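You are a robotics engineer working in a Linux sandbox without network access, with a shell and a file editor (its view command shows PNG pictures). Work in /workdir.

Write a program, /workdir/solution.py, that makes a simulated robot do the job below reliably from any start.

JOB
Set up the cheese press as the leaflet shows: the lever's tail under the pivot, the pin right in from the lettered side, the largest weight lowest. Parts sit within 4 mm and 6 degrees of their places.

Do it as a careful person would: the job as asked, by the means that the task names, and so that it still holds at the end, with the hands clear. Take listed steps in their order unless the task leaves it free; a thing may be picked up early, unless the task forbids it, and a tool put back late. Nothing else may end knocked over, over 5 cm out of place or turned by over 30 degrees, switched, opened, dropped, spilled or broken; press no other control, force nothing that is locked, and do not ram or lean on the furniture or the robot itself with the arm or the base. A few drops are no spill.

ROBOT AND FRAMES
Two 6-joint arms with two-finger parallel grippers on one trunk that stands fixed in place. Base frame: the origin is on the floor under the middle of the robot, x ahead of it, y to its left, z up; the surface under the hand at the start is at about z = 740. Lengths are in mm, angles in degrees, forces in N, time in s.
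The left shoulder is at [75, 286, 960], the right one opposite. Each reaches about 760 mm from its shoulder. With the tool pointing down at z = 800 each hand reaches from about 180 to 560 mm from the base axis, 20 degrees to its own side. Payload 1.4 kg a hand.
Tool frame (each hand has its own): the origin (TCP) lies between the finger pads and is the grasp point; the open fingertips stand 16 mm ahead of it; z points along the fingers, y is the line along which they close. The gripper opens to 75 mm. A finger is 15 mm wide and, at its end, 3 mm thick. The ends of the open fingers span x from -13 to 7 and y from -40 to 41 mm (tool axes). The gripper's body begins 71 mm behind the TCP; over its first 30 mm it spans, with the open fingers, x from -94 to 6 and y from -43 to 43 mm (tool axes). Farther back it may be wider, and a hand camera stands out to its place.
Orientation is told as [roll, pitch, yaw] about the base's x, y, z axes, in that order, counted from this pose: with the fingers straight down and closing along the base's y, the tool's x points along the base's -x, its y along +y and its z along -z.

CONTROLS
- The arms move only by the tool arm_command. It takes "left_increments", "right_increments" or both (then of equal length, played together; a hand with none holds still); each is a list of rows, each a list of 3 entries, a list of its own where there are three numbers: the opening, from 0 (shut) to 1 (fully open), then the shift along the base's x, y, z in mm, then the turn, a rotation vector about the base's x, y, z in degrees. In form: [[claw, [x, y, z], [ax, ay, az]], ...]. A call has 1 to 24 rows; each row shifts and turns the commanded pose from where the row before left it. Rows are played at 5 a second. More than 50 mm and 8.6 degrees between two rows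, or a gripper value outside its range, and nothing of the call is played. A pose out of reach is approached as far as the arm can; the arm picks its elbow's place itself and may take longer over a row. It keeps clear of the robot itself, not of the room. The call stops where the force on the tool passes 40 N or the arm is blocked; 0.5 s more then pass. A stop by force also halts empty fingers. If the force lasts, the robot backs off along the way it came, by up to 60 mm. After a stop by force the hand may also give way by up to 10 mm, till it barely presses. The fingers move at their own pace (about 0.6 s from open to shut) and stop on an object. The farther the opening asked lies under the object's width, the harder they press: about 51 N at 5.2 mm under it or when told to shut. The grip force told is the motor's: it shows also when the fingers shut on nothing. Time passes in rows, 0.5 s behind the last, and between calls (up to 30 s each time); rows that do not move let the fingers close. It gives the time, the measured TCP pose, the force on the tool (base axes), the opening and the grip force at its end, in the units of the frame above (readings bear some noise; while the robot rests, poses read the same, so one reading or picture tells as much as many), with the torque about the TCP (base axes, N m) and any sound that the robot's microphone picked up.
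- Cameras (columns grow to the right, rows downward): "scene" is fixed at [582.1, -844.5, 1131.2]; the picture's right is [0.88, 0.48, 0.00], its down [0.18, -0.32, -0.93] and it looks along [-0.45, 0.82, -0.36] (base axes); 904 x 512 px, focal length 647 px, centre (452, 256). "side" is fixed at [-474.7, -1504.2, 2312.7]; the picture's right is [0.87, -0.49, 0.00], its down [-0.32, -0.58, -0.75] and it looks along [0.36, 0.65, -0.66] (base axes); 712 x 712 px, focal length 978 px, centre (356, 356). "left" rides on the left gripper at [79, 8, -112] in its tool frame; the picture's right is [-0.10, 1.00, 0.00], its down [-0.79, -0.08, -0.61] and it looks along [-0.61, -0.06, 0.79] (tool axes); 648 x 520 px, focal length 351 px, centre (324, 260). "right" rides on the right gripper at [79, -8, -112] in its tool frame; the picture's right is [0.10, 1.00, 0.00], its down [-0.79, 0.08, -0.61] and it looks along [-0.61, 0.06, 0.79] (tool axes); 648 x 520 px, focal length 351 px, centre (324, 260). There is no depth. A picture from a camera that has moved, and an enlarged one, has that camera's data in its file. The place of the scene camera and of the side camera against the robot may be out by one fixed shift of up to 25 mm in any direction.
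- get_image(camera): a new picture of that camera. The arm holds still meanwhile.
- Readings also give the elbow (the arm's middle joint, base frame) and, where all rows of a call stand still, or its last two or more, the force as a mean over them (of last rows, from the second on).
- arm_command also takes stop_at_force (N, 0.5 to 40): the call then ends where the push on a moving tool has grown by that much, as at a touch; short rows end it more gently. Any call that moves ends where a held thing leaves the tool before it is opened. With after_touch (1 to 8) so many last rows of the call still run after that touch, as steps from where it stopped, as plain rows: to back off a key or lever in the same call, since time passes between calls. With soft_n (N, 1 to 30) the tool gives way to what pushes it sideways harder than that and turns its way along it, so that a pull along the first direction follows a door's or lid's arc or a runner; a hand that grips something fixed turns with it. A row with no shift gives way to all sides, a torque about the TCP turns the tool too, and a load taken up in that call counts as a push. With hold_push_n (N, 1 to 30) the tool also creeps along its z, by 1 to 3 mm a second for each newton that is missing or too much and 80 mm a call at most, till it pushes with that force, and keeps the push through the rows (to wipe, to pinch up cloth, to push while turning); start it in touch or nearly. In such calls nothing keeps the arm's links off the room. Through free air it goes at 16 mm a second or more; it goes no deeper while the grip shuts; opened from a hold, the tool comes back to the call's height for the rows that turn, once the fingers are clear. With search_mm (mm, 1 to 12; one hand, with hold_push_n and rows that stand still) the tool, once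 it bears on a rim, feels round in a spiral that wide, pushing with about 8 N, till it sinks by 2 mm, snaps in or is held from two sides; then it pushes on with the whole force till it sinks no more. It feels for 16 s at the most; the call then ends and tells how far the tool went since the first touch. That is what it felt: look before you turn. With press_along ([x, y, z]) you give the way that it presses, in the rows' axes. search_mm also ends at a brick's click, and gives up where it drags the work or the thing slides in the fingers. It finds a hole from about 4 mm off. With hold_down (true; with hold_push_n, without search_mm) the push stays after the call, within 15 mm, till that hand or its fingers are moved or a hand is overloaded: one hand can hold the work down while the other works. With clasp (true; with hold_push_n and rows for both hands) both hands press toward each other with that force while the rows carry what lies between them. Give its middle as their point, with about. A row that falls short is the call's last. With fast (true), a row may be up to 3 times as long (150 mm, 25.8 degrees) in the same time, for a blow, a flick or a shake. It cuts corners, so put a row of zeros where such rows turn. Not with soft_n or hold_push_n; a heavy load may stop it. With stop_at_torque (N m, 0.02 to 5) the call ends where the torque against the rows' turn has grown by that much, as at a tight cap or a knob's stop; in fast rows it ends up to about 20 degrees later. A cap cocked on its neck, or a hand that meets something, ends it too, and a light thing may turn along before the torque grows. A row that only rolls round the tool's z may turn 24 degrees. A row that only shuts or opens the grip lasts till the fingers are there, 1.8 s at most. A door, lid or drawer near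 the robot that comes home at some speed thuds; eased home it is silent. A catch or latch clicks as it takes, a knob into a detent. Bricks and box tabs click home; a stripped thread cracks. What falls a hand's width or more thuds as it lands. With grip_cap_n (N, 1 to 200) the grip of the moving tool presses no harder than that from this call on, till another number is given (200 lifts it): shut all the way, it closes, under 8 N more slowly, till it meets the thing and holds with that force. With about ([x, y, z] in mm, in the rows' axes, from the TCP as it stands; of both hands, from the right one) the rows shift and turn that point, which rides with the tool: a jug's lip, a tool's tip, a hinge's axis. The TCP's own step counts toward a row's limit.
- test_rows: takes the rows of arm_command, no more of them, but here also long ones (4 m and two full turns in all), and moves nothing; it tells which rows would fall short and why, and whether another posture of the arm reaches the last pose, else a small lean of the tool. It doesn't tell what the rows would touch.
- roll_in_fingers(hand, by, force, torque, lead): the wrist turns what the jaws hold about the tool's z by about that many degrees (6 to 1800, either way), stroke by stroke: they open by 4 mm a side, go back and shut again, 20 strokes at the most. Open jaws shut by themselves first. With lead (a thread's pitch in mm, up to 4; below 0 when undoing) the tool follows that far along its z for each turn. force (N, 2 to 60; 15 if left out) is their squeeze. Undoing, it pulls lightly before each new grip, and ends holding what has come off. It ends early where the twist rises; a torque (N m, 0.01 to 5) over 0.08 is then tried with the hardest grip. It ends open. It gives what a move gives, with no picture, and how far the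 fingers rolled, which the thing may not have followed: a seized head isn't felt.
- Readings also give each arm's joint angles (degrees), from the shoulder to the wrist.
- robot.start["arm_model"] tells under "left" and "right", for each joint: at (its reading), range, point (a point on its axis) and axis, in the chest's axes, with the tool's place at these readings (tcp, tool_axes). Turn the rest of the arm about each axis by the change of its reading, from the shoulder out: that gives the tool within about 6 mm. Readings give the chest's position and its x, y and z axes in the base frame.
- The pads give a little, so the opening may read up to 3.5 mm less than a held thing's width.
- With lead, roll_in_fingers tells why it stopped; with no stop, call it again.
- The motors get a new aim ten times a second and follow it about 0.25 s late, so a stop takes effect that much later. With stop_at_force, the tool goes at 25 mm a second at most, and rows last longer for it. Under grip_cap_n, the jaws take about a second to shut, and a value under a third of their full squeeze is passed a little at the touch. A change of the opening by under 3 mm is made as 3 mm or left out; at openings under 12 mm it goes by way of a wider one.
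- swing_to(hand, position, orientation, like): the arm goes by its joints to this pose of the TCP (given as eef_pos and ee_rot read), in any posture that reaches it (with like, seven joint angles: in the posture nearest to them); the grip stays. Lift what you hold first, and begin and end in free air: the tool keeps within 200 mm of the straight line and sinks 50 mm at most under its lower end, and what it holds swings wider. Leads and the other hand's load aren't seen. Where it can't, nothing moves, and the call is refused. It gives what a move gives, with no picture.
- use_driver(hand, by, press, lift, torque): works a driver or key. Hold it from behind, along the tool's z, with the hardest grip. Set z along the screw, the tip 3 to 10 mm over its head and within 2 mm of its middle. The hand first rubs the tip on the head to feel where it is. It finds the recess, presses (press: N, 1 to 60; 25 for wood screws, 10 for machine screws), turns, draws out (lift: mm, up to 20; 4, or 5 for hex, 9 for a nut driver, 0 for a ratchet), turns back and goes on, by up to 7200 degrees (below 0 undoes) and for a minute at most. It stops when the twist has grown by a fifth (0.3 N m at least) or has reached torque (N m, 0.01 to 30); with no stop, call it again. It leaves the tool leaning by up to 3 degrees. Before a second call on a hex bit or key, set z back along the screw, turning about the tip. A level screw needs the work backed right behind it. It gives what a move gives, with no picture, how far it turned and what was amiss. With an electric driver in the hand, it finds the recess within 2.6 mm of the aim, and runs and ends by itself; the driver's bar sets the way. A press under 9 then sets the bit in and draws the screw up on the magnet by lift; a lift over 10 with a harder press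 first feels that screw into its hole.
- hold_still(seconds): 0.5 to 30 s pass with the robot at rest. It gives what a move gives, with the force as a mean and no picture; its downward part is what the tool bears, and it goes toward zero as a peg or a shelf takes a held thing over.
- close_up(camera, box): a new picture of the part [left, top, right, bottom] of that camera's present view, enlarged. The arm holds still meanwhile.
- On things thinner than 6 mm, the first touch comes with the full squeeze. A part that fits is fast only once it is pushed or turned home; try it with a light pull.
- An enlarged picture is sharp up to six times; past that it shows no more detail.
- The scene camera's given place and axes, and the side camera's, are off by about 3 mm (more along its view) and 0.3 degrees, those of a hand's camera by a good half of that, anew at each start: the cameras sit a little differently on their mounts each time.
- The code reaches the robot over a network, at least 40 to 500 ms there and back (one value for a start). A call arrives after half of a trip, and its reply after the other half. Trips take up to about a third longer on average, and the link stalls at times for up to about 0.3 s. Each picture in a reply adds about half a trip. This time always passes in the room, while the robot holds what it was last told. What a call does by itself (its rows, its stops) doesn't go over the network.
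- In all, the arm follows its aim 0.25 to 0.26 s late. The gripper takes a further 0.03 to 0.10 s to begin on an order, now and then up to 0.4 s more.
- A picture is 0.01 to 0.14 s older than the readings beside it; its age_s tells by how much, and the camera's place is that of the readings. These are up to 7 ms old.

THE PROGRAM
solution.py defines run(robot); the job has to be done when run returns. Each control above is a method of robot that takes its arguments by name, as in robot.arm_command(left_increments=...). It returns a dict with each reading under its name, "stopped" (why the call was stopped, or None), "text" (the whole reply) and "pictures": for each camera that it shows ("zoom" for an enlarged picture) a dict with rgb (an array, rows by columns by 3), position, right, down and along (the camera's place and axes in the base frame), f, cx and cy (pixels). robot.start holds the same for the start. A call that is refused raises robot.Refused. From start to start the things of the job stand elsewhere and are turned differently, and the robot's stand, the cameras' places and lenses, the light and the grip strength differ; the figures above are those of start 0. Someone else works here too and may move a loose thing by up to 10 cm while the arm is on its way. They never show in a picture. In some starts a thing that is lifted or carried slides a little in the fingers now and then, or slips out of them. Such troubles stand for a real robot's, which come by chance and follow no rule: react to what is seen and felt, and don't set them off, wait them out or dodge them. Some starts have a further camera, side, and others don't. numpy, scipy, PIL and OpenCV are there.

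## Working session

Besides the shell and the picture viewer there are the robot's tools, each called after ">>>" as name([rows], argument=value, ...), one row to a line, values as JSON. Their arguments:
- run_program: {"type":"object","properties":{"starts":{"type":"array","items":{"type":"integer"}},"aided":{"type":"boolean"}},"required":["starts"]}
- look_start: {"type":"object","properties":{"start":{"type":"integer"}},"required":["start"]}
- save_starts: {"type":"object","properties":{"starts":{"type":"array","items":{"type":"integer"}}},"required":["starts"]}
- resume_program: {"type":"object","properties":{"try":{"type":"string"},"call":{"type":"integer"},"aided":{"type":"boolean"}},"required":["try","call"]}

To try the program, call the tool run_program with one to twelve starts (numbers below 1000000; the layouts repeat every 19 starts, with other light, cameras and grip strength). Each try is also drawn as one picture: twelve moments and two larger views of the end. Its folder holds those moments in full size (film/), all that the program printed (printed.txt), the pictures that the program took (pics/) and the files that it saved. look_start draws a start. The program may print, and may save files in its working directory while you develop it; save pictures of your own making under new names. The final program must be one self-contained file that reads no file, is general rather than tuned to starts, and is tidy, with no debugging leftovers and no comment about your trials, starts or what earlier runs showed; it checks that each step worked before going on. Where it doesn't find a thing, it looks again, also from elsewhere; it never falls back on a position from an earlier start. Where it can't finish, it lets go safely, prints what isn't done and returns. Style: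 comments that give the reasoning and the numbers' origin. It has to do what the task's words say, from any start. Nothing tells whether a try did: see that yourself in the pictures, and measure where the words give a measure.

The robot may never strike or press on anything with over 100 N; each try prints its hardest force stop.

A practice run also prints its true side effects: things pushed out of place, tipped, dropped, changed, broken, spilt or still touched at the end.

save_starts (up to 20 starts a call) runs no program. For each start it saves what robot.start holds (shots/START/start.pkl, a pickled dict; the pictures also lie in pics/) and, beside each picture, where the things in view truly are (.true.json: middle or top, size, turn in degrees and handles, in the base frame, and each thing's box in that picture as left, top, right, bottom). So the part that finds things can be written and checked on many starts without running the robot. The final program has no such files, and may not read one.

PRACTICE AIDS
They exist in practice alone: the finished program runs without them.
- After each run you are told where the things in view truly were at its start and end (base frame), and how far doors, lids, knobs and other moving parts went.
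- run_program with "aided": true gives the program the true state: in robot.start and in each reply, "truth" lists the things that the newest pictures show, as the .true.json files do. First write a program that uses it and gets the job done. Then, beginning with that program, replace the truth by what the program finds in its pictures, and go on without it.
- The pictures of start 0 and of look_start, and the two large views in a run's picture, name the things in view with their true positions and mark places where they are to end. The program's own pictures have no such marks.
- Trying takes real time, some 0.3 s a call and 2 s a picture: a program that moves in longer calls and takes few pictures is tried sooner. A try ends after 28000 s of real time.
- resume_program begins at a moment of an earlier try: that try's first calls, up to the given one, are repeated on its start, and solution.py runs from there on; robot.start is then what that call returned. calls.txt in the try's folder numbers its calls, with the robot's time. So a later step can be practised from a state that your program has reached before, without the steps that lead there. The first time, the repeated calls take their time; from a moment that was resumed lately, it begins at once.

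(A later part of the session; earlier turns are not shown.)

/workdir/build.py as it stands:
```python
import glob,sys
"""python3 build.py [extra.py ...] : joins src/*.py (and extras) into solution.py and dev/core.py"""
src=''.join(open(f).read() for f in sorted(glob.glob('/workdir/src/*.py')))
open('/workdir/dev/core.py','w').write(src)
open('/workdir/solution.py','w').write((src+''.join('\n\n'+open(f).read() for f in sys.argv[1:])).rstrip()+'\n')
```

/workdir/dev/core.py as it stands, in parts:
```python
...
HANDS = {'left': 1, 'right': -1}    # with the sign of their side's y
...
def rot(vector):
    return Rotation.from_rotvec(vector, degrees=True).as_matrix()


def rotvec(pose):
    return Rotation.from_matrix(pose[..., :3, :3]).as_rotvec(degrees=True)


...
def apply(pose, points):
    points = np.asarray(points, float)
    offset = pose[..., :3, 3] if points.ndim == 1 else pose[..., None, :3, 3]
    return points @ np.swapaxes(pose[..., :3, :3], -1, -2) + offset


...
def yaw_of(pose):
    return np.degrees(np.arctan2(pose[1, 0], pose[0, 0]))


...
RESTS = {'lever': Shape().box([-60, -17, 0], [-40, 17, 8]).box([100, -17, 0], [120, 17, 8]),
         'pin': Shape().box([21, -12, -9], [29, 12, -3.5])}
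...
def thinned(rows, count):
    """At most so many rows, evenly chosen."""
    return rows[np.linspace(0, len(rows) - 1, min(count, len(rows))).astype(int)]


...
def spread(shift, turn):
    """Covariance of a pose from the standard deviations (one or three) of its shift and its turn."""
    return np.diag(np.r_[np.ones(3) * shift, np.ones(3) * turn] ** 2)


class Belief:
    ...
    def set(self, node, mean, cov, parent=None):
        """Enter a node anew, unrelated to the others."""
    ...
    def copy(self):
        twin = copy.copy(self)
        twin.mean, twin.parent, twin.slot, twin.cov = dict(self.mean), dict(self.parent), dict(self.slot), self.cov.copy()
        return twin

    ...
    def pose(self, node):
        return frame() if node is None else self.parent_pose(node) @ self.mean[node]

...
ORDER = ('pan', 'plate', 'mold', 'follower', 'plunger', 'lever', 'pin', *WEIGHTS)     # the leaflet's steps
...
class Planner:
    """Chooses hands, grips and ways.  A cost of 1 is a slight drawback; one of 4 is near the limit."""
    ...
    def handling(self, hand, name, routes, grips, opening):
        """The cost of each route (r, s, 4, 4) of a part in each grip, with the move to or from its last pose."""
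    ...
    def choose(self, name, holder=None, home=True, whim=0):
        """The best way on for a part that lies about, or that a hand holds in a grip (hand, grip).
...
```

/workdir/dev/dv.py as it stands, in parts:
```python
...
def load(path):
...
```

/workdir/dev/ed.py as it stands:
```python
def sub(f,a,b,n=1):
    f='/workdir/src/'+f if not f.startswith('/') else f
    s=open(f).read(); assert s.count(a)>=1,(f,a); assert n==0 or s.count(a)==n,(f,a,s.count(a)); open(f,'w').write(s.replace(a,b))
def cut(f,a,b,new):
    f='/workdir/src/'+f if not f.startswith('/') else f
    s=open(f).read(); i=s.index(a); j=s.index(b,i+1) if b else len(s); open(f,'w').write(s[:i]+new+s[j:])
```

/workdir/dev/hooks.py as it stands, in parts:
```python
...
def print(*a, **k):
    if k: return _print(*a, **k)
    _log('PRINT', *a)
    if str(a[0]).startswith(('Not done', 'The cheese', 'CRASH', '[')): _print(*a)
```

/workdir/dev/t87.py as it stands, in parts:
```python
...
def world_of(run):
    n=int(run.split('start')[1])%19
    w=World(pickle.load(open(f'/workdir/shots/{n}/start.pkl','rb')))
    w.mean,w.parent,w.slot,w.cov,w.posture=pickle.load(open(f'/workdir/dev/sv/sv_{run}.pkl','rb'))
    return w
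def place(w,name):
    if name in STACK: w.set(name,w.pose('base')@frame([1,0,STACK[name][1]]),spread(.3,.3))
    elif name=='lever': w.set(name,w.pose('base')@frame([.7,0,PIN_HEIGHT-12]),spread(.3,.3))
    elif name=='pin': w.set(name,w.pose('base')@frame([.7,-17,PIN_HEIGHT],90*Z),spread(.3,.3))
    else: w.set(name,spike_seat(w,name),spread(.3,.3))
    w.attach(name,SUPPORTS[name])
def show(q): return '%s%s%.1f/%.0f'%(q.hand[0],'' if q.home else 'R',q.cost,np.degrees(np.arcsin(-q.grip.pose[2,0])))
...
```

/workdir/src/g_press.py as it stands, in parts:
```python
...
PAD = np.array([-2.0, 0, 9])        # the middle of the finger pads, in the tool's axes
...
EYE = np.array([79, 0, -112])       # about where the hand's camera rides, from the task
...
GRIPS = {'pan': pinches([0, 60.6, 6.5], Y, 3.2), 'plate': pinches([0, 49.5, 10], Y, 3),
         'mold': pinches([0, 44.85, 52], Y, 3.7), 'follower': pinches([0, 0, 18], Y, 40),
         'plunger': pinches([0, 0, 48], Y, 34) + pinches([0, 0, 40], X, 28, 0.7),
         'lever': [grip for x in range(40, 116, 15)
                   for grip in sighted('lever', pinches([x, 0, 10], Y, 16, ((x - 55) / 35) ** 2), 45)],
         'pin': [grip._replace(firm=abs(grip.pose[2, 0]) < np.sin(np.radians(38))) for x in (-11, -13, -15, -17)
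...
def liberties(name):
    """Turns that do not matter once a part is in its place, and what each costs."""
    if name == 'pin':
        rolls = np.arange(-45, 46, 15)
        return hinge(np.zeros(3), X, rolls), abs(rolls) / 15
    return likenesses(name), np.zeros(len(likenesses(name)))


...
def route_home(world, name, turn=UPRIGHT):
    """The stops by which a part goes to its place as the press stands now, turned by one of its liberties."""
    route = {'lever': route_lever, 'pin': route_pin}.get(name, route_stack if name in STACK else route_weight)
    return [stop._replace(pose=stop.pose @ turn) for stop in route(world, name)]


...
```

View /workdir/runs/040_start4014/film.png

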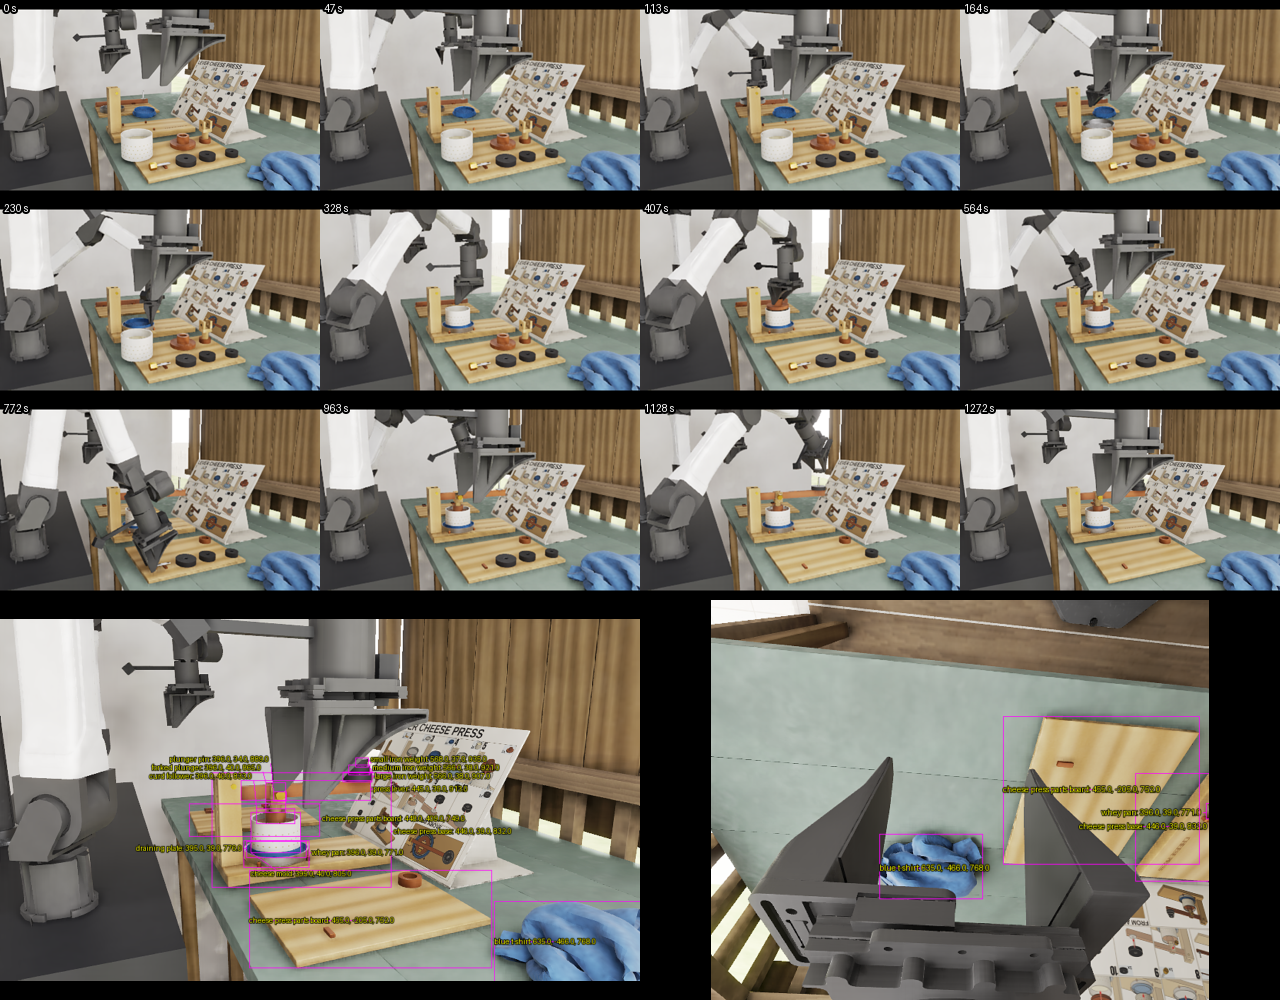

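```bash
cd /workdir; sed -n 78,90p src/b_models.py; sed -n 82,104p src/g_press.py; sed -n 193,246p src/g_press.py; python3 - <<'EOF'
import json,glob
f=sorted(glob.glob('/workdir/shots/0/pics/*scene*.true.json'))
print(f)
for t in json.load(open(f[0])) if isinstance(json.load(open(f[0])),list) else json.load(open(f[0])).get('things',[]):
    if 'pin' in t['name']: print(t)
EOF
python3 - <<'EOF'
import pickle
for s in (2019,3064,3062):
    f=open(f'/workdir/runs/039_start{s}/rec.pkl','rb'); r=pickle.load(f)
    print([t for t in r[1].get('truth',[]) if 'pin' in t['name']])
EOF
```

```text
    return s.ring(2.2, 74, 0.6, spike)


def pin_shape():
    """Origin on its axis under the head, x towards the tip.  The head's flats face z, and its ends are bevelled."""
    a = np.radians(np.arange(0, 360, 60))
    rings = [np.c_[np.full(6, x), r * np.cos(a), r * np.sin(a)]
             for x, r in ((-18, 9.6), (0, 9.6), (-17.2, 10.4), (-0.8, 10.4))]
    s = Shape().hull(np.vstack(rings)).path(rings[0], closed=True).path(rings[1], closed=True)
    for p, q in zip(*rings[2:]):
        s.path([p, q])
    s.skin = np.vstack([s.skin] + [rings[2] * [0, 0.99, 0.99] + x * X for x in (-15, -12, -9, -6, -3)])
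    s.paint = s.skin[24:]   # the shank is of steel
    return tools


def likenesses(name):
    """Turns after which a part looks the same."""
    if name == 'pin':
        return hinge(np.zeros(3), X, np.arange(0, 360, 60))
    return spin(np.arange(0, 360, 15 if name in ROUND else 180 if name == 'plunger' else 360))


def liberties(name):
    """Turns that do not matter once a part is in its place, and what each costs."""
    if name == 'pin':
        rolls = np.arange(-45, 46, 15)
        return hinge(np.zeros(3), X, rolls), abs(rolls) / 15
    return likenesses(name), np.zeros(len(likenesses(name)))


# A part passes its stops in turn, moving against `out`.  It leaves one when its leading point is within the
# slack along each of the stop's axes.  At a tight stop it may be in touch, and must not be pushed for long.
Stop = namedtuple('Stop', 'pose point out slack tight')
LOOSE = 4.0     # slack in a direction in which the part is guided anyway



def route_pin(world, name):
    """The pin is aimed at the plunger's hole.

    Inside, the light plunger follows the pin wherever that strays, so the aim then lies half way to where
    the lever's hole is when all stands level.  The head only just meets the fork, which would give way.
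    """
    fork, tip = fork_of(world), 42 * X
    place = np.array([np.clip(world.relative('lever', 'base')[0][0, 3], -0.5, 2), fork[1, 3], PIN_HEIGHT])
    mouth, seat = (world.pose('base') @ between(fork, swung(place), share) @ frame(-17 * Y, 90 * Z) for share in (0.2, 0.5))
    last = Stop(seat @ frame(X), tip, -X, np.array([2.6, LOOSE, LOOSE]), True)
    return [*approach(mouth, 42, 1.5, tip, -X), *entry(seat, 42, tip, -X)[:-1], last]


def route_home(world, name, turn=UPRIGHT):
    """The stops by which a part goes to its place as the press stands now, turned by one of its liberties."""
    route = {'lever': route_lever, 'pin': route_pin}.get(name, route_stack if name in STACK else route_weight)
    return [stop._replace(pose=stop.pose @ turn) for stop in route(world, name)]


def turn_now(world, name):
    """The liberty that is nearest to the way in which a part is turned at present."""
    turns = liberties(name)[0]
    return turns[norm(rotvec(inv(route_home(world, name)[-1].pose @ turns) @ world.pose(name))).argmin()]


def route_down(spot):
    """The stops by which a part is put down in the open."""
    up = spot[2, :3].round()
    return [Stop(raised(spot, height), ORIGIN, up, np.where(up, slack, 8), height < 0)
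            for height, slack in ((25, 8), (5, 3), (-1, 2.0))]


def fault(world, name):
    """How far a part is from its place; under 1, it is well within the 4 mm and 6 degrees that the job allows.

    The pin's taper finds the lever's hole from 3 mm off, so lever and plunger must be nearer along the lever.
    Across it, the spike strays 1.7 times as far as the middle of the lever.  A pinned lever answers for the
    stack too, which nothing else can move any more.
    """
    stop = route_home(world, name)[-1]
    seat = stop.pose @ frame((stop.slack @ abs(stop.out) - 1.3) * stop.out)
    if name in WEIGHTS:
        seat = spike_seat(world, name)
    pose = inv(seat) @ world.pose(name)
    allowed = {'plunger': (1.9, 3, 3), 'lever': (1.7, 1.8, 4), 'pin': (1.8, 3.3, 3.3)}.get(name, (3.3, 3.3, 3))
    shift = (apply(pose, stop.point) - stop.point) / allowed
    if name != 'lever':     # which alone can sag; a part that seems to be past a hard seat is more likely misjudged
        shift -= 0.6 * min(0, shift @ stop.out) * stop.out
    axes = [2] if name in ROUND else [0] if name == 'pin' else [0, 2]
    turn = np.degrees(np.arccos(min(1, *abs(pose[axes, axes]))))
    stack = 1.45 * fault(world, 'follower') if name == 'lever' and trapped(world, name) else 0
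    return max(norm(shift[:2]), abs(shift[2]), turn / 4.5, stack)
['/workdir/shots/0/pics/000_scene.true.json']
{'name': 'plunger pin', 'centre': [207.0, -417.0, 759.0], 'size': [18.0, 21.0, 60.0], 'yaw': -90.0, 'tilt': 90, 'foot_top_z': [745.0, 773.0], 'box': [293, 384, 349, 413]}
[{'name': 'plunger pin', 'centre': [357.0, -267.0, 759.0], 'size': [18.0, 21.0, 60.0], 'yaw': -90.0, 'tilt': 90, 'foot_top_z': [745.0, 773.0]}]
[{'name': 'plunger pin', 'centre': [357.0, -267.0, 759.0], 'size': [18.0, 21.0, 60.0], 'yaw': -90.0, 'tilt': 90, 'foot_top_z': [745.0, 773.0]}]
[{'name': 'plunger pin', 'centre': [407.0, -417.0, 759.0], 'size': [18.0, 21.0, 60.0], 'yaw': -90.0, 'tilt': 90, 'foot_top_z': [745.0, 773.0]}]
```

```bash
cd /workdir; for s in 4014 4016; do echo $s; grep -n "close_up\|get_image" runs/040_start$s/calls.txt | wc -l; done; sed -n 1,5p runs/040_start4014/calls.txt | cut -c1-200; awk '{print}' runs/040_start4014/calls.txt | sed -n 455,500p | cut -c1-150
```

```text
4014
328
4016
312
1 4.7 s arm_command
2 7.8 s arm_command
3 8.3 s get_image
4 11.9 s arm_command
5 15.4 s arm_command
455 1006.6 s get_image
456 1011.4 s arm_command
457 1015.8 s arm_command
458 1016.4 s get_image
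459 1020.0 s arm_command
460 1020.5 s get_image
461 1021.6 s close_up
462 1024.4 s arm_command
463 1024.9 s get_image
464 1026.1 s close_up
465 1028.7 s arm_command
466 1029.1 s get_image
467 1030.3 s close_up
468 1031.5 s close_up
469 1034.2 s arm_command
470 1034.7 s get_image
471 1035.9 s close_up
472 1038.6 s arm_command
473 1039.1 s get_image
474 1040.4 s close_up
475 1043.5 s arm_command
476 1044.1 s get_image
477 1045.3 s close_up
478 1048.1 s arm_command
479 1048.6 s get_image
480 1049.9 s close_up
481 1052.8 s arm_command
482 1053.3 s get_image
483 1054.5 s close_up
484 1057.0 s arm_command
485 1057.4 s get_image
486 1058.7 s close_up
487 1061.3 s arm_command
488 1061.9 s get_image
489 1063.1 s close_up
490 1065.7 s arm_command
491 1066.3 s get_image
492 1067.5 s close_up
493 1070.5 s arm_command
494 1071.0 s get_image
495 1072.2 s close_up
496 1074.9 s arm_command
497 1075.5 s get_image
498 1076.9 s close_up
499 1079.7 s arm_command
500 1083.9 s arm_command
```

```bash
cd /workdir/dev; cat > t121.py <<'EOF'
"""pin roll (mod 60), yaw and droop as believed at the end of aided runs, beside the true 'turned' figure"""
from dv import *
import glob
for d in sorted(glob.glob('/workdir/runs/039_start*')):
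    last=None; plans=[l.split('PLAN')[1].strip()[:90] for l in open(d+'/log.txt') if 'PLAN pin' in l]
    homes=[l for l in open(d+'/log.txt') if 'HOME pin' in l]
    v=np.array(homes[-1].split('turn')[1].strip(' []\n').split(),float); R=rot(-90*Z)@rot(v)
    print(d[-4:],'roll %.0f'%((np.degrees(np.arctan2(R[2,1],R[2,2]))+30)%60-30),'raw %.0f'%np.degrees(np.arctan2(R[2,1],R[2,2])),'yaw %.1f droop %.1f'%(np.degrees(R[1,0]),np.degrees(R[2,0])),len(plans),'|',plans[-1])
EOF
OMP_NUM_THREADS=1 python3 t121.py; sed -n 60,215p ../src/h_planner.py
```

```text
2014 roll 0 raw 0 yaw 0.9 droop 1.9 4 | pin right cost 1.5 home pad [-11.8   0.2   3.5] lean 30
2019 roll -28 raw -28 yaw -1.9 droop 2.3 2 | pin right cost 2.2 home pad [-14.6   0.1   2. ] lean 23
3057 roll 0 raw 0 yaw 0.3 droop 2.6 4 | pin right cost 1.1 home pad [-14.8   0.1   2.8] lean 22
3060 roll 15 raw 15 yaw 1.0 droop 3.0 2 | pin right cost 1.5 home pad [-13.5   0.1   3.5] lean 22
3061 roll 0 raw 0 yaw -0.4 droop 2.7 2 | pin right cost 0.4 home pad [-14.    0.2   2.8] lean 30
3062 roll -1 raw -1 yaw -0.3 droop 2.6 2 | pin right cost 0.3 home pad [-13.5   0.1   3.5] lean 31
3063 roll 30 raw 30 yaw 0.6 droop 2.5 4 | pin right cost 2.0 home pad [-13.6  -0.    2.9] lean 13
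3064 roll 0 raw 0 yaw -0.3 droop 2.3 2 | pin right cost 1.2 home pad [-15.3   0.2   2.2] lean 22
3065 roll 1 raw 1 yaw 0.6 droop 2.7 4 | pin left cost 0.2 home pad [-14.4  -0.1   2.3] lean 30
3068 roll 0 raw 0 yaw -0.1 droop 2.6 4 | pin right cost 1.1 home pad [-14.4   0.    1.4] lean 22
3072 roll 29 raw 29 yaw 0.2 droop 3.4 2 | pin right cost 2.2 home pad [-13.5   0.2   2.8] lean 23
3073 roll 1 raw 1 yaw 0.4 droop 2.8 7 | pin right cost 0.5 home pad [-13.3   0.1   2.6] lean 31
                shut = hand_balls(grip.width, HANDS[hand])
                balls = self.body(hand, joints[able], np.vstack([shut[shut[:, 2] > -40], wide]))
                gaps = self.gaps(balls, obstacles)
                if opening is opening_to_take:
                    own = SHAPES[name].distance(apply(grip.pose, wide[:, :3])) - wide[:, 3]
                    gaps[..., -len(own):] = np.minimum(gaps[..., -len(own):], own + 5)
                # The fingertips are steered by sight; the farther a part is from them, the more room it needs.
                far = norm(balls[0, 0, :, :3] - apply(tools[able][0, 0], TIPS[0]))
                wanted, least = np.minimum(0.15 * far - 1, self.WIDE), np.minimum(0.04 * far - 2, 5)
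                lack = ((wanted - gaps) / (wanted - least)).max((1, 2)).clip(0)
                costs[able, index] = np.where(lack > 1, np.inf, 4 * lack ** 2 + strain[able].max(1))
        return costs

    def spots(self, name, foot):
        """Poses in which a part, turned onto this foot, can rest firmly on the boards or on the table between them."""
        world, shape = self.world, SHAPES[name]
        covered = np.vstack([apply(world.pose(floor), SHAPES[floor].skin) for floor in FLOORS if floor in world.mean])
        low, high = covered.min(0) + 25, covered.max(0) - 25
        places = np.stack(np.meshgrid(spaced(low[0], high[0], 35), spaced(low[1], high[1], 35), 0), -1).reshape(-1, 3)
        places[:, 2] = world.floor(places)
        level = world.floor(places[:, None] + circle(min(shape.radius, 45), 0, 15)) == places[:, 2:]
        rest = frame(-np.r_[apply(foot, shape.middle)[:2], apply(foot, shape.skin)[:, 2].min()]) @ foot
        poses = np.concatenate([frame(place) @ spin(np.arange(0, 360, 20)) @ rest for place in places[level.all(1)]])
        # Raised by 15 mm, a part is still within 12 mm of any block that it would stand on or touch.
        skin = apply(poses, thinned(shape.skin, 120)) + 15 * Z
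        bounds = ConvexHull(covered[:, :2]).equations
        within = (skin[..., :2] @ bounds[:, :2].T + bounds[:, 2]).max((1, 2)) < -5
        return poses[within & (self.gaps(np.insert(skin, 3, 0, -1), self.obstacles(name)).min(1) > 12)]

    def stages(self, name, home):
        """Where a part may be brought next: as routes, the costs of going on from them, and the poses for a plan.

        They are worked out backwards, and only as far as they are asked for: home, then places to stand from
        which one grip leads home, or two, and for a fallen part places to lie from which it can be stood up.
        """
        grips, up = GRIPS[name], self.world.pose(name)[2, :3]
        ends = dict.fromkeys(HANDS, np.inf)     # the cost of going on with the part in each grip
        if home:
            turns, onward = liberties(name)
            routes = thinned(np.array([stop.pose for stop in route_home(self.world, name)]), 4) @ turns[:, None]
            fit = np.where([grip.firm for grip in grips], 0, np.inf)
            yield routes, onward, turns
        side = np.round(up / abs(up).max() * 0.500001)
        for foot in [UPRIGHT, UPRIGHT] + [frame(turn=least_turn(side, Z))] * (not side[2]):
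            spots = self.spots(name, foot)[:, None]
            costs = np.full(len(spots), np.inf if home else 0)
            for hand in HANDS if home else ():
                leaving = self.handling(hand, name, routes, grips, opening_to_leave) + onward[:, None] + fit
                ends[hand] = np.minimum(ends[hand], leaving.min(0, initial=np.inf) + [grip.cost for grip in grips])
                able = np.flatnonzero(np.isfinite(ends[hand]))
                taking = self.handling(hand, name, spots, [grips[i] for i in able], opening_to_take) + ends[hand][able]
                costs = np.minimum(costs, taking.min(1, initial=np.inf))
            routes, onward, fit = spots[np.isfinite(costs)], costs[np.isfinite(costs)] + self.REGRIP, 0
            # Short ways are better, but none is of no use.  A fallen part is held badly, and should not be swung about.
            moves = routes[:, 0] - self.world.pose(name)
            way = norm(moves[:, :2, 3]) + 12 * SHAPES[name].radius * norm(moves[:, :3, 0]) * (not side[2])
            yield routes, onward + way / 1000 + 3 * (way < 25), routes[:, 0]

    def choose(self, name, holder=None, home=True, whim=0):
        """The best way on for a part that lies about, or that a hand holds in a grip (hand, grip).

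        With a whim, costs are changed by chance, so that what has failed is not simply repeated.
        """
        world, grips, like = self.world, GRIPS[name], likenesses(name)
        starts = {}     # for each hand: grips, their costs at the start, and the likenesses that give those
        if holder:
            starts[holder[0]] = [holder[1]], np.zeros(1), like[:1]
        for hand in () if holder else HANDS:
            costs = self.handling(hand, name, (world.pose(name) @ like)[:, None], grips, opening_to_take)
            costs += whim * self.random.random(costs.shape) + whim * self.random.random(len(grips))
            starts[hand] = grips, costs.min(0) + [grip.cost for grip in grips], like[costs.argmin(0)]
        best, least = None, min(costs.min() for _, costs, _ in starts.values())
        for regrips, (routes, onward, poses) in enumerate(self.stages(name, home), not home):
            for hand, (grips, costs, likes) in starts.items():
                able = np.flatnonzero(np.isfinite(costs) & [grip.firm or regrips > 0 for grip in grips])
                totals = self.handling(hand, name, routes, [grips[i] for i in able], opening_to_leave)
                totals += costs[able] + onward[:, None]
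                if totals.min(initial=np.inf) < (best.cost if best else np.inf):
                    route, grip = np.unravel_index(totals.argmin(), totals.shape)
                    best = Plan(totals.min(), hand, grips[able[grip]], likes[able[grip]], not regrips, poses[route])
            if best and best.cost < least + (regrips + 1) * self.REGRIP or np.isinf(least):
                break
        if not best:
            raise Failure(f'no hand can reach the {name} and bring it on')
        return best

    def vantage(self, busy):
        """A hand, rather the busy one, and a pose of its tool from which to look across the pin; None without one."""
        base = self.world.pose('base')
        options = [(cost + grip.cost + (hand != busy), hand, base @ grip.pose) for hand in HANDS
                   for cost, grip in zip(self.handling(hand, 'base', base[None, None], VANTAGES, opening_to_take)[0], VANTAGES)]
        cost, *choice = min(options, key=lambda option: option[0])
        return choice if np.isfinite(cost) else None

    def way(self, hand, tool, opening, load=None):
        """Joint readings by way of which the tool comes to a pose: the lowest clear ones, or the least tight."""
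        world, chain = self.world, self.world.chains[hand]
        other = next(name for name in HANDS if name != hand)
        parked = self.body(other, world.posture[other][0], hand_balls(75, HANDS[other]))
        obstacles = self.obstacles(load) + [(Balls(parked), frame())]
        carried = np.vstack([hand_balls(width, HANDS[hand]) for width in {opening, round(world.posture[hand][1])}])
        if load:
            skin = apply(world.relative(load, hand)[0], thinned(SHAPES[load].skin, 150))
            carried = np.vstack([carried, np.insert(skin, 3, 0, -1)])
        tools = np.array([world.pose(hand), tool])

        def lifted(pose, pull, height):
            """Joint readings for the pose at a height, leaning outwards if it is hard to reach there."""
            pose = frame([pull, 0, height - pose[2, 3]]) @ pose
            leans = np.arange(0, 41, 5)
            axis = unit(np.cross(pose[:3, 3] - chain.points[0], Z))
            strain, joints = self.strain(hand, hinge(pose[:3, 3], axis, leans) @ pose)
            return joints[(strain + (leans / 20) ** 2).argmin()] if np.isfinite(strain).any() else None

        def lack(way):
            """How much room is missing at the tightest place.  Near either end a ball needs no more than it has there."""
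            joints = np.vstack([np.linspace(a, b, 2 + int(abs(b - a).max() / 2)) for a, b in zip(way, way[1:])])
            balls = self.body(hand, joints, carried)
            wanted = (end_gaps[:, None] - 2 + 0.3 * (norm(balls[..., :3] - end_balls[:, None, :, :3]) - 40).clip(0)).min(0)
            return (np.minimum(wanted, self.WIDE) - self.gaps(balls, obstacles)).max()

        def ways():
            """Straight there, then over ever greater heights, then with the best corners so far moved at random."""
            yield ends
            top = tools[:, 2, 3].max()
            for pull in (0, -50, 50):
                for height in np.arange(top, max(top + 70, 1040), 22):
                    ups = [lifted(pose, pull, height) for pose in tools]
                    if all(up is not None for up in ups):
                        yield np.array([ends[0], *ups, ends[1]])
            for tries in range(300):
                if least < 2 + tries / 30:
                    return
                way = best.copy() if len(best) > 2 else np.linspace(*ends, 4)
                way[1 + tries % 2] += self.random.normal(size=6) * self.random.choice([2, 4, 8])
                if np.isfinite(self.strain(hand, world.flange(hand, way[1:-1].clip(chain.low, chain.high)))[0]).all():
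                    yield way

        ends = np.array([world.posture[hand][0], world.joints_for(hand, tool)[0].clip(chain.low + 2, chain.high - 2)])
        end_balls = self.body(hand, ends, carried)
        end_gaps, best, least = self.gaps(end_balls, obstacles), None, np.inf
        for way in ways():
            missing = lack(way)
            if missing < least - 0.5:
                best, least = way, missing
            if least < 1:
                break
        if least > 0.75 * self.WIDE:
            raise Failure(f'the {hand} arm has no clear way')
        return best
```

```bash
cd /workdir/dev; cat t87.py; ls sv; sed -n 1,60p ../src/h_planner.py; sed -n 22,80p ../src/g_press.py
```

```text
"""t87.py RUN...: every part's plan in a survey, with the usual and with tightened limits"""
from dv import *
import core,inspect,textwrap,os
np.set_printoptions(suppress=True,precision=1,linewidth=200)
def tightened():
    src=inspect.getsource(Planner).replace('class Planner','class Tight').replace('lack > 1,','lack > 0.72,').replace('freedom < 2.5','freedom < 5').replace('spare < 4','spare < 10')
    ns=dict(vars(core)); exec(src,ns); return ns['Tight']
def world_of(run):
    n=int(run.split('start')[1])%19
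    w=World(pickle.load(open(f'/workdir/shots/{n}/start.pkl','rb')))
    w.mean,w.parent,w.slot,w.cov,w.posture=pickle.load(open(f'/workdir/dev/sv/sv_{run}.pkl','rb'))
    return w
def place(w,name):
    if name in STACK: w.set(name,w.pose('base')@frame([1,0,STACK[name][1]]),spread(.3,.3))
    elif name=='lever': w.set(name,w.pose('base')@frame([.7,0,PIN_HEIGHT-12]),spread(.3,.3))
    elif name=='pin': w.set(name,w.pose('base')@frame([.7,-17,PIN_HEIGHT],90*Z),spread(.3,.3))
    else: w.set(name,spike_seat(w,name),spread(.3,.3))
    w.attach(name,SUPPORTS[name])
def show(q): return '%s%s%.1f/%.0f'%(q.hand[0],'' if q.home else 'R',q.cost,np.degrees(np.arcsin(-q.grip.pose[2,0])))
if __name__=='__main__':
  Tight=tightened()
  for run in sys.argv[1:]:
    w=world_of(run); P=[Planner(w),Tight(w)]; out=[]
    for p in P: p.fixtures+=[(shape,w.pose(name)) for name,shape in RESTS.items() if name in w.mean]
    for name in ORDER:
        r=[]
        for p in P:
            try: r.append(show(p.choose(name)))
            except Failure: r.append('FAIL')
        if r[0]!=r[1] or 'R' in r[0]: out.append(name[:3]+' '+(r[0] if r[0]==r[1] else '>'.join(r)))
        place(w,name)
    print(int(run.split('start')[1])%19,'; '.join(out),flush=True)
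sv_021_start11.pkl
sv_021_start3.pkl
sv_021_start5.pkl
sv_021_start6.pkl
sv_022_start8.pkl
sv_023_start0.pkl
sv_023_start1.pkl
sv_023_start10.pkl
sv_023_start12.pkl
sv_023_start13.pkl
sv_023_start14.pkl
sv_023_start15.pkl
sv_023_start16.pkl
sv_023_start17.pkl
sv_023_start2.pkl
sv_023_start4.pkl
sv_023_start7.pkl
sv_024_start22.pkl
sv_024_start24.pkl
sv_024_start25.pkl
sv_024_start27.pkl
sv_024_start28.pkl
sv_024_start30.pkl
sv_024_start31.pkl
sv_024_start37.pkl
sv_025_start100.pkl
sv_025_start101.pkl
sv_025_start102.pkl
sv_025_start103.pkl
sv_025_start104.pkl
sv_025_start105.pkl
sv_025_start106.pkl
sv_025_start107.pkl
sv_025_start108.pkl
sv_025_start109.pkl
sv_025_start110.pkl
sv_025_start111.pkl
sv_026_start211.pkl
sv_036_start0.pkl
sv_036_start1007.pkl
sv_036_start2014.pkl
sv_036_start209.pkl
sv_036_start3002.pkl
sv_036_start3021.pkl
sv_036_start304.pkl
sv_036_start3040.pkl
# ---------------------------------------------------------------------------------------- planning

# A part goes home, turned by `pose`, or it is put down at `pose` to be taken again in another grip.
Plan = namedtuple('Plan', 'cost hand grip likeness home pose')


class Planner:
    """Chooses hands, grips and ways.  A cost of 1 is a slight drawback; one of 4 is near the limit."""
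    REGRIP = 7.0    # the cost of putting a part down on the way
    WIDE = 20.0     # room wanted in passing: the arm's error, and the corners that it cuts

    def __init__(self, world):
        self.world, self.fixtures = world, [(GUARDED, world.chest)]
        self.random = np.random.default_rng(0)

    def obstacles(self, skip):
        return self.fixtures + [(SHAPES[name], self.world.pose(name)) for name in self.world.things() if name != skip]

    @staticmethod
    def gaps(balls, obstacles):
        """Room round each ball (..., 4), told up to 30 mm."""
        centres, radii = balls[..., :3].reshape(-1, 3), balls[..., 3].ravel()
        gaps = np.minimum(centres[:, 2] - TABLE - radii, 30)
        for shape, pose in obstacles:
            near = norm(centres - apply(pose, shape.middle)) < shape.radius + radii + 30
            if near.any():
                gaps[near] = np.minimum(gaps[near], shape.distance(apply(inv(pose), centres[near])) - radii[near])
        return gaps.reshape(balls.shape[:-1])

    def body(self, hand, joints, carried):
        """The arm's balls, with those that its tool carries, at these joint readings.

        The ball next to the shoulder is left out: it can come near nothing but the arm's own foot.
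        """
        world, chain = self.world, self.world.chains[hand]
        true = world.bent(hand, joints)
        balls = np.concatenate([chain.balls(true)[..., 1:, :], np.broadcast_to(carried, true.shape[:-1] + carried.shape)], -2)
        balls[..., -len(carried):, :3] = apply(chain.tool(true), carried[:, :3])
        balls[..., :3] = apply(world.mean[hand + ' root'], balls[..., :3])
        return balls

    def strain(self, hand, tools):
        """The cost of holding the tool at these poses, for the joints' limits and the arm's reach."""
        joints, spare = self.world.joints_for(hand, tools)
        freedom = self.world.chains[hand].freedom(joints)
        cost = ((15 - freedom).clip(0) / 7) ** 2 + ((35 - spare).clip(0) / 16) ** 2
        return np.where((freedom < 2.5) | (spare < 4), np.inf, cost), joints

    def handling(self, hand, name, routes, grips, opening):
        """The cost of each route (r, s, 4, 4) of a part in each grip, with the move to or from its last pose."""
        costs, obstacles = np.full((len(routes), len(grips)), np.inf), self.obstacles(name)
        for index, grip in enumerate(grips):
            tools = routes @ grip.pose
            strain, joints = self.strain(hand, np.concatenate([tools, backed(tools[:, -1:], HOVER)], 1))
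            able = np.isfinite(strain).all(1)
            if able.any():
                # The camera has to see the fingertips, or nearly, past the beam.
                sight = np.insert(np.linspace(EYE, TIPS[0], 8), 3, -15, -1)
                wide = np.vstack([hand_balls(opening(grip.width), HANDS[hand]), sight])
                shut = hand_balls(grip.width, HANDS[hand])
Grip = namedtuple('Grip', 'pose width cost firm')   # the tool's pose in the part's axes; firm enough to fit it by?


def pinches(place, closing, width, cost=0.0, leans=LEANS, firm=True):
    """Grips whose fingertips come down to a place: either way round, and leaning more or less to reach far."""
    grips = []
    for y in (closing, -closing):
        for lean in leans:
            axes = np.transpose([np.cross(y, -Z), y, -Z]) @ rot(-lean * Y)
            depth = ((TIPS - PAD) @ axes[2]).min()
            grips.append(Grip(frame(place - depth * Z - axes @ PAD, axes), width, cost + (lean / 40) ** 2, firm))
    return grips


def sighted(name, grips, height):
    """The grips, with a cost where the camera comes so near the part, or so low, that it sees it badly."""
    eyes = np.array([apply(grip.pose, EYE) for grip in grips])
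    lacks = np.c_[55 - SHAPES[name].distance(eyes), height - eyes[:, 2]].clip(0)
    return [grip._replace(cost=grip.cost + lack @ lack / 15 ** 2) for grip, lack in zip(grips, lacks)]


# Wide parts are taken by their wall.  The lever balances near x = 55, and the pin must be held far back
# on its head if the fingers are not to meet the plunger first.  Past 37 degrees its head hides its shank.
GRIPS = {'pan': pinches([0, 60.6, 6.5], Y, 3.2), 'plate': pinches([0, 49.5, 10], Y, 3),
         'mold': pinches([0, 44.85, 52], Y, 3.7), 'follower': pinches([0, 0, 18], Y, 40),
         'plunger': pinches([0, 0, 48], Y, 34) + pinches([0, 0, 40], X, 28, 0.7),
         'lever': [grip for x in range(40, 116, 15)
                   for grip in sighted('lever', pinches([x, 0, 10], Y, 16, ((x - 55) / 35) ** 2), 45)],
         'pin': [grip._replace(firm=abs(grip.pose[2, 0]) < np.sin(np.radians(38))) for x in (-11, -13, -15, -17)
                 for grip in sighted('pin', pinches([x, 0, -6], Y, 20.8, ((x + 11) / 7) ** 2), 72)],
         **{name: pinches([0, 0, 2.5], Y, 2 * radius) for name, radius in WEIGHTS.items()}}
# A part that has fallen over is taken with the hand leaning one way, and stands once it leans the other way.
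# The lever then has only its spike to offer.  Where the hand can't lean so, it first moves the part as it lies.
RIGHTING, LYING = (-55, -48, -42, 62, 70), (-120, -105, -90, -75, 80, 92, 105, 120)
GRIPS['mold'] += pinches([0, 44.85, 52], Y, 3.7, 0, RIGHTING)
GRIPS['plunger'] += [grip for leans in (RIGHTING, LYING) for height, closing, width in ((48, Y, 34), (40, X, 28))
                     for grip in pinches([0, 0, height], closing, width, 0.7 * closing[0], leans, leans is RIGHTING)]
GRIPS['lever'] += pinches([SPIKE, 0, 42], X, 8, 4, (55, *RIGHTING), False)
GRIPS['lever'] += [grip._replace(pose=frame(12 * Z, side * 90 * X) @ grip.pose) for side in (1, -1) for x in (45, 75, 105)
                   for grip in pinches([x, 0, -4], Y, 24, ((x - 55) / 35) ** 2, (-15, 0, 22, 43), False)]
# A pin whose head is hemmed in is moved by its shank, with the fingers' backs turned away from the head.
GRIPS['pin'] += [grip for grip in pinches([18, 0, -6], Y, 6.8, 6, (-29, -22, -15, 0, 22, 37), False) if grip.pose[1, 1] > 0]
# Poses of the tool, in the base's axes, from which its camera looks across the pin at the pin's head.
VANTAGES = pinches([0, -17, PIN_HEIGHT + 65], Y, 20) + pinches([0, -17, PIN_HEIGHT + 65], X, 20, 1, (-15, 0, 12, 22))


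def opening_to_take(width):
    return min(75, width + 18)


def opening_to_leave(width):
    """A finger outside the plate's wall has only 4 mm of room in the pan."""
    return min(75, width + (6 if width < 10 else 12))


def backed(tools, distance):
    """Tool poses drawn back from a grip: upwards, as far as the plane between the fingers allows."""
    y, z = tools[..., :3, 1], tools[..., :3, 2]
    tools = tools.copy()
```

```bash
cd /workdir/dev; cat > t122.py <<'EOF'
"""pin plans per layout: present roll costs against level flats only"""
from t87 import *
def strict(name):
    t,c=_lib(name)
    return (t[c==0],c[c==0]) if name=='pin' else (t,c)
_lib=core.liberties
for run in sys.argv[1:]:
    w=world_of(run); p=Planner(w); p.fixtures+=[(shape,w.pose(name)) for name,shape in RESTS.items() if name in w.mean]
    for name in ORDER[:6]: place(w,name)
    out=[]
    for lib in (_lib,strict):
        core.liberties=lib
        try:
            q=p.choose('pin'); s=show(q)
            if not q.home:
                v=w.copy(); v.set('pin',q.pose,spread(.3,.3)); p2=Planner(v); p2.fixtures=p.fixtures; q=p2.choose('pin'); s+=' then '+show(q)
            out.append(s+(' roll %.0f'%rotvec(q.pose)[0] if q.home else ''))
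        except Failure: out.append('FAIL')
    print(int(run.split('start')[1])%19,run,'yaw %.0f'%yaw_of(w.pose('base')),' | '.join(out),flush=True)
EOF
A="036_start0 036_start1007 036_start2014 023_start1 023_start2 021_start3 023_start4 021_start5 024_start24 021_start6 023_start7"; B="022_start8 024_start28 023_start10 021_start11 023_start12 023_start13 023_start14 023_start15 023_start16 023_start17 024_start37"
(OMP_NUM_THREADS=1 timeout 550 python3 t122.py $A > /tmp/a.txt 2>&1 &  OMP_NUM_THREADS=1 timeout 550 python3 t122.py $B > /tmp/b.txt 2>&1; wait); cat /tmp/a.txt /tmp/b.txt
```

```text
0 036_start0 yaw -87 rR9.6/-22 then r1.0/30 roll 0 | rR9.6/-22 then r1.0/30 roll 0
0 036_start1007 yaw -87 rR9.7/-22 then r1.0/30 roll 0 | rR9.7/-22 then r1.0/30 roll 0
0 036_start2014 yaw -87 rR9.8/-22 then r1.0/30 roll 0 | rR9.8/-22 then r1.0/30 roll 0
1 023_start1 yaw -99 r2.3/22 roll 15 | rR8.1/-0 then l1.0/30 roll 0
2 023_start2 yaw -88 r1.0/30 roll 0 | r1.0/30 roll 0
3 021_start3 yaw -5 r1.0/30 roll 0 | r1.0/30 roll 0
4 023_start4 yaw 176 rR9.2/-0 then r2.2/12 roll 30 | rR10.8/-15 then l3.1/-25 roll 0
5 021_start5 yaw -0 r1.7/22 roll 0 | r1.7/22 roll 0
5 024_start24 yaw -1 r1.7/22 roll 0 | r1.6/22 roll 0
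6 021_start6 yaw -170 rR8.1/-0 then l1.0/30 roll 0 | rR8.1/-0 then l1.0/30 roll 0
7 023_start7 yaw -91 rR8.3/-19 then r1.0/30 roll 0 | rR8.3/-19 then r1.0/30 roll 0
8 022_start8 yaw -90 rR8.3/-19 then r1.0/30 roll 0 | rR8.3/-19 then r1.0/30 roll 0
9 024_start28 yaw -87 rR8.1/-15 then r1.0/30 roll 0 | rR8.1/-15 then r1.0/30 roll 0
10 023_start10 yaw 10 r1.3/22 roll 0 | r1.3/22 roll 0
11 021_start11 yaw -178 rR7.6/-15 then r0.4/12 roll 0 | rR7.6/-15 then r0.4/12 roll 0
12 023_start12 yaw -87 r2.5/22 roll 30 | rR8.1/-0 then l1.0/30 roll 0
13 023_start13 yaw -92 r2.5/22 roll 30 | rR8.1/-0 then l1.0/30 roll 0
14 023_start14 yaw -92 rR8.1/-15 then r1.0/30 roll 0 | rR8.1/-15 then r1.0/30 roll 0
15 023_start15 yaw -89 r1.0/30 roll 0 | r1.0/30 roll 0
16 023_start16 yaw -93 r1.4/22 roll 0 | r1.4/22 roll 0
17 023_start17 yaw -79 rR8.3/-19 then r1.0/30 roll 0 | rR8.3/-19 then r1.0/30 roll 0
18 024_start37 yaw -97 rR8.1/-15 then l1.0/30 roll 0 | rR8.1/-15 then l1.0/30 roll 0
```

```bash
cd /workdir/dev; cat > t123.py <<'EOF'
from t87 import *
for run in sys.argv[1:]:
    w=world_of(run); p=Planner(w); p.fixtures+=[(shape,w.pose(name)) for name,shape in RESTS.items() if name in w.mean]
    for name in ORDER[:6]: place(w,name)
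    turns,_=liberties('pin'); routes=thinned(np.array([s.pose for s in route_home(w,'pin')]),4)@turns[:,None]
    G=GRIPS['pin']; print(run)
    for hand in HANDS:
        c=p.handling(hand,'pin',routes,G,opening_to_leave)
        for r in range(len(turns)):
            o=[(c[r,i]+g.cost,c[r,i],g) for i,g in enumerate(G) if g.firm and np.isfinite(c[r,i])]; o.sort(key=lambda e:e[0])
            if o: print(' ',hand,'roll',15*r-45,'; '.join('%.1f(%.1f) x%.0f lean%.0f %s eye%s'%(t,h,apply(g.pose,PAD)[0],np.degrees(np.arcsin(-g.pose[2,0])),'+' if g.pose[1,1]>0 else '-',apply(g.pose,EYE).round().astype(int)) for t,h,g in o[:3]),'n',len(o))
EOF
OMP_NUM_THREADS=1 python3 t123.py 023_start4 021_start5 021_start6; grep "PLAN pin" ../runs/039_start2019/log.txt ../runs/039_start3064/log.txt ../runs/039_start3063/log.txt; grep -h "PLAN pin.*home" ../runs/0*/log.txt | awk '{print $6, $NF}' | sort | uniq -c | sort -k2,2 -k3,3n; grep -n LEANS ../src/g_press.py | head -2
```

```text
023_start4
  left roll 0 2.8(2.3) x-13 lean-25 - eye[  9   0 146]; 2.9(2.5) x-11 lean-25 - eye[ 11   0 146]; 2.9(2.2) x-15 lean-25 - eye[  7   0 146] n 20
  left roll 15 0.9(0.3) x-15 lean22 + eye[-135    0   85]; 1.0(0.0) x-15 lean30 + eye[-146    0   68]; 1.0(0.3) x-13 lean30 + eye[-144    0   68] n 25
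  left roll 30 0.5(0.1) x-13 lean22 + eye[-133    0   85]; 0.6(0.0) x-15 lean22 + eye[-135    0   85]; 0.7(0.0) x-13 lean30 + eye[-144    0   68] n 27
  left roll 45 1.2(0.2) x-15 lean30 + eye[-146    0   68]; 1.3(0.6) x-13 lean30 + eye[-144    0   68]; 1.4(0.0) x-17 lean30 + eye[-148    0   68] n 28
  right roll 15 1.4(0.3) x-17 lean22 - eye[103   0  85]; 1.8(1.2) x-15 lean22 - eye[105   0  85]; 2.8(1.4) x-17 lean30 - eye[114   0  68] n 8
  right roll 30 0.2(0.0) x-13 lean12 - eye[ 91   0 104]; 0.4(0.0) x-15 lean12 - eye[ 89   0 104]; 0.8(0.7) x-11 lean12 - eye[ 93   0 104] n 13
  right roll 45 0.0(0.0) x-11 lean-0 - eye[ 70   0 122]; 0.1(0.0) x-13 lean-0 - eye[ 68   0 122]; 0.3(0.0) x-15 lean-0 - eye[ 66   0 122] n 7
021_start5
  left roll -45 0.2(0.0) x-13 lean-15 - eye[ 34   0 139]; 0.4(0.2) x-11 lean-15 - eye[ 36   0 139]; 0.5(0.0) x-15 lean-15 - eye[ 32   0 139] n 12
  left roll -30 0.9(0.8) x-13 lean-0 - eye[ 68   0 122]; 0.9(0.9) x-11 lean-0 - eye[ 70   0 122]; 1.0(0.6) x-15 lean-0 - eye[ 66   0 122] n 17
  left roll -15 0.4(0.0) x-15 lean12 - eye[ 89   0 104]; 0.5(0.5) x-11 lean-0 - eye[ 70   0 122]; 0.6(0.4) x-13 lean12 - eye[ 91   0 104] n 15
  left roll 0 1.3(0.3) x-17 lean22 - eye[103   0  85]; 1.8(1.2) x-15 lean22 - eye[105   0  85]; 2.5(2.3) x-13 lean12 - eye[ 91   0 104] n 9
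  left roll 15 5.9(2.8) x-15 lean37 - eye[123   0  52]; 6.1(2.7) x-17 lean37 - eye[121   0  52]; 6.7(5.4) x-17 lean30 - eye[114   0  68] n 4
  right roll -30 0.6(0.2) x-13 lean22 + eye[-133    0   85]; 0.8(0.1) x-13 lean30 + eye[-144    0   68]; 0.8(0.2) x-15 lean22 + eye[-135    0   85] n 15
  right roll -15 0.8(0.2) x-15 lean22 + eye[-135    0   85]; 0.9(0.2) x-13 lean30 + eye[-144    0   68]; 1.0(0.0) x-15 lean30 + eye[-146    0   68] n 14
  right roll 0 1.0(0.0) x-15 lean30 + eye[-146    0   68]; 1.0(0.3) x-13 lean30 + eye[-144    0   68]; 1.0(0.0) x-17 lean22 + eye[-137    0   85] n 13
  right roll 15 1.3(0.3) x-15 lean30 + eye[-146    0   68]; 1.3(0.6) x-13 lean30 + eye[-144    0   68]; 1.6(0.2) x-17 lean30 + eye[-148    0   68] n 8
021_start6
  left roll -15 4.1(1.3) x-13 lean37 + eye[-151    0   52]; 4.3(1.2) x-15 lean37 + eye[-153    0   52]; 4.4(1.7) x-11 lean37 + eye[-149    0   52] n 4
  left roll 0 1.0(0.0) x-15 lean30 + eye[-146    0   68]; 1.0(0.3) x-13 lean30 + eye[-144    0   68]; 1.0(0.0) x-17 lean22 + eye[-137    0   85] n 13
  left roll 15 0.9(0.3) x-15 lean22 + eye[-135    0   85]; 1.0(0.0) x-15 lean30 + eye[-146    0   68]; 1.0(0.2) x-13 lean30 + eye[-144    0   68] n 14
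  left roll 30 0.5(0.1) x-13 lean22 + eye[-133    0   85]; 0.6(0.0) x-15 lean22 + eye[-135    0   85]; 0.7(0.0) x-13 lean30 + eye[-144    0   68] n 15
  left roll 45 1.2(0.2) x-15 lean30 + eye[-146    0   68]; 1.3(0.6) x-13 lean30 + eye[-144    0   68]; 1.4(0.0) x-17 lean30 + eye[-148    0   68] n 12
  right roll 15 4.9(3.5) x-17 lean30 - eye[114   0  68]; 4.9(3.9) x-15 lean30 - eye[116   0  68]; 5.9(2.8) x-15 lean37 - eye[123   0  52] n 4
  right roll 30 1.3(0.2) x-17 lean22 - eye[103   0  85]; 1.5(1.4) x-13 lean12 - eye[ 91   0 104]; 1.7(1.0) x-15 lean22 - eye[105   0  85] n 9
  right roll 45 0.4(0.4) x-11 lean-0 - eye[ 70   0 122]; 0.6(0.5) x-13 lean-0 - eye[ 68   0 122]; 1.0(0.7) x-15 lean-0 - eye[ 66   0 122] n 7
../runs/039_start2019/log.txt:2939 981.2 c610 PLAN pin right cost 1.3 home pad [-15.   0.   3.] lean 22
../runs/039_start2019/log.txt:2974 1010.2 c622 PLAN pin right cost 2.2 home pad [-14.6   0.1   2. ] lean 23
../runs/039_start3064/log.txt:1736 494.3 c275 PLAN pin right cost 1.3 home pad [-15.   0.   3.] lean 22
../runs/039_start3064/log.txt:1783 525.8 c290 PLAN pin right cost 1.2 home pad [-15.3   0.2   2.2] lean 22
../runs/039_start3063/log.txt:3326 1075.6 c593 PLAN pin right cost 9.1 down [348.9  63.7 749. ] pad [-11.    0.    0.8] lean -0
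../runs/039_start3063/log.txt:3408 1123.8 c604 PLAN pin right cost 8.9 down [ 362.9 -336.3  759. ] pad [-11.9  -0.    0.4] lean -0
../runs/039_start3063/log.txt:3517 1180.2 c625 PLAN pin right cost 2.4 home pad [-13.    0.    2.2] lean 12
../runs/039_start3063/log.txt:3558 1209.3 c637 PLAN pin right cost 2.0 home pad [-13.6  -0.    2.9] lean 13
      4 left -0
      2 left 12
     16 left 30
      3 left 37
      2 right -15
      4 right -0
     10 right 12
      2 right 13
      1 right 14
     62 right 22
      9 right 23
      2 right 29
     39 right 30
      6 right 31
      2 right 37
      2 right 38
      1 right 48
      1 right 49
      1 right 55
18:LEANS = (-25, -22, -19, -15, 0, 12, 22, 30, 37, 43, 48, 55)
25:def pinches(place, closing, width, cost=0.0, leans=LEANS, firm=True):
```

```bash
cd /workdir/dev; cat > e8.py <<'EOF'
from ed import *
sub('g_press.py', '''    """Turns that do not matter once a part is in its place, and what each costs."""
''', '''    """Turns that a part may have in its place, and what each costs: the leaflet draws the pin's head with level flats."""
''')
sub('h_planner.py', '''        self.random = np.random.default_rng(0)
''', '''        self.random = np.random.default_rng(0)
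        self.takes = Counter()      # how often each part has been reached for
''')
sub('h_planner.py', '''            turns, onward = liberties(name)
''', '''            turns, onward = liberties(name)
            if self.takes[name] <= 5:   # a rolled pin holds as well, but is settled for only when new grips have not helped
                onward = onward * 1.5 * self.REGRIP
''')
sub('h_planner.py', '''        if holder:
            starts[holder[0]] = [holder[1]], np.zeros(1), like[:1]
''', '''        if holder:
            starts[holder[0]] = [holder[1]], np.zeros(1), like[:1]
        else:
            self.takes[name] += 1
''')
EOF
python3 e8.py; cd ..; python3 build.py; cp final_v15.py solution.py; cd dev; OMP_NUM_THREADS=1 timeout 400 python3 t122.py 023_start1 023_start4 021_start5 023_start12 023_start13 036_start0 023_start16; awk 'length>125' ../src/*.py | wc -l; awk '{ if (length>m) m=length } END {print m}' ../src/*.py
```

```text
1 023_start1 yaw -99 rR8.1/-0 then l1.0/30 roll 0 | rR8.1/-0 then l1.0/30 roll 0
4 023_start4 yaw 176 rR10.8/-15 then l3.1/-25 roll 0 | rR10.8/-15 then l3.1/-25 roll 0
5 021_start5 yaw -0 r1.7/22 roll 0 | r1.7/22 roll 0
12 023_start12 yaw -87 rR8.1/-0 then l1.0/30 roll 0 | rR8.1/-0 then l1.0/30 roll 0
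13 023_start13 yaw -92 rR8.1/-0 then l1.0/30 roll 0 | rR8.1/-0 then l1.0/30 roll 0
0 036_start0 yaw -87 rR9.6/-22 then r1.0/30 roll 0 | rR9.6/-22 then r1.0/30 roll 0
16 023_start16 yaw -93 r1.4/22 roll 0 | r1.4/22 roll 0
6
130
```

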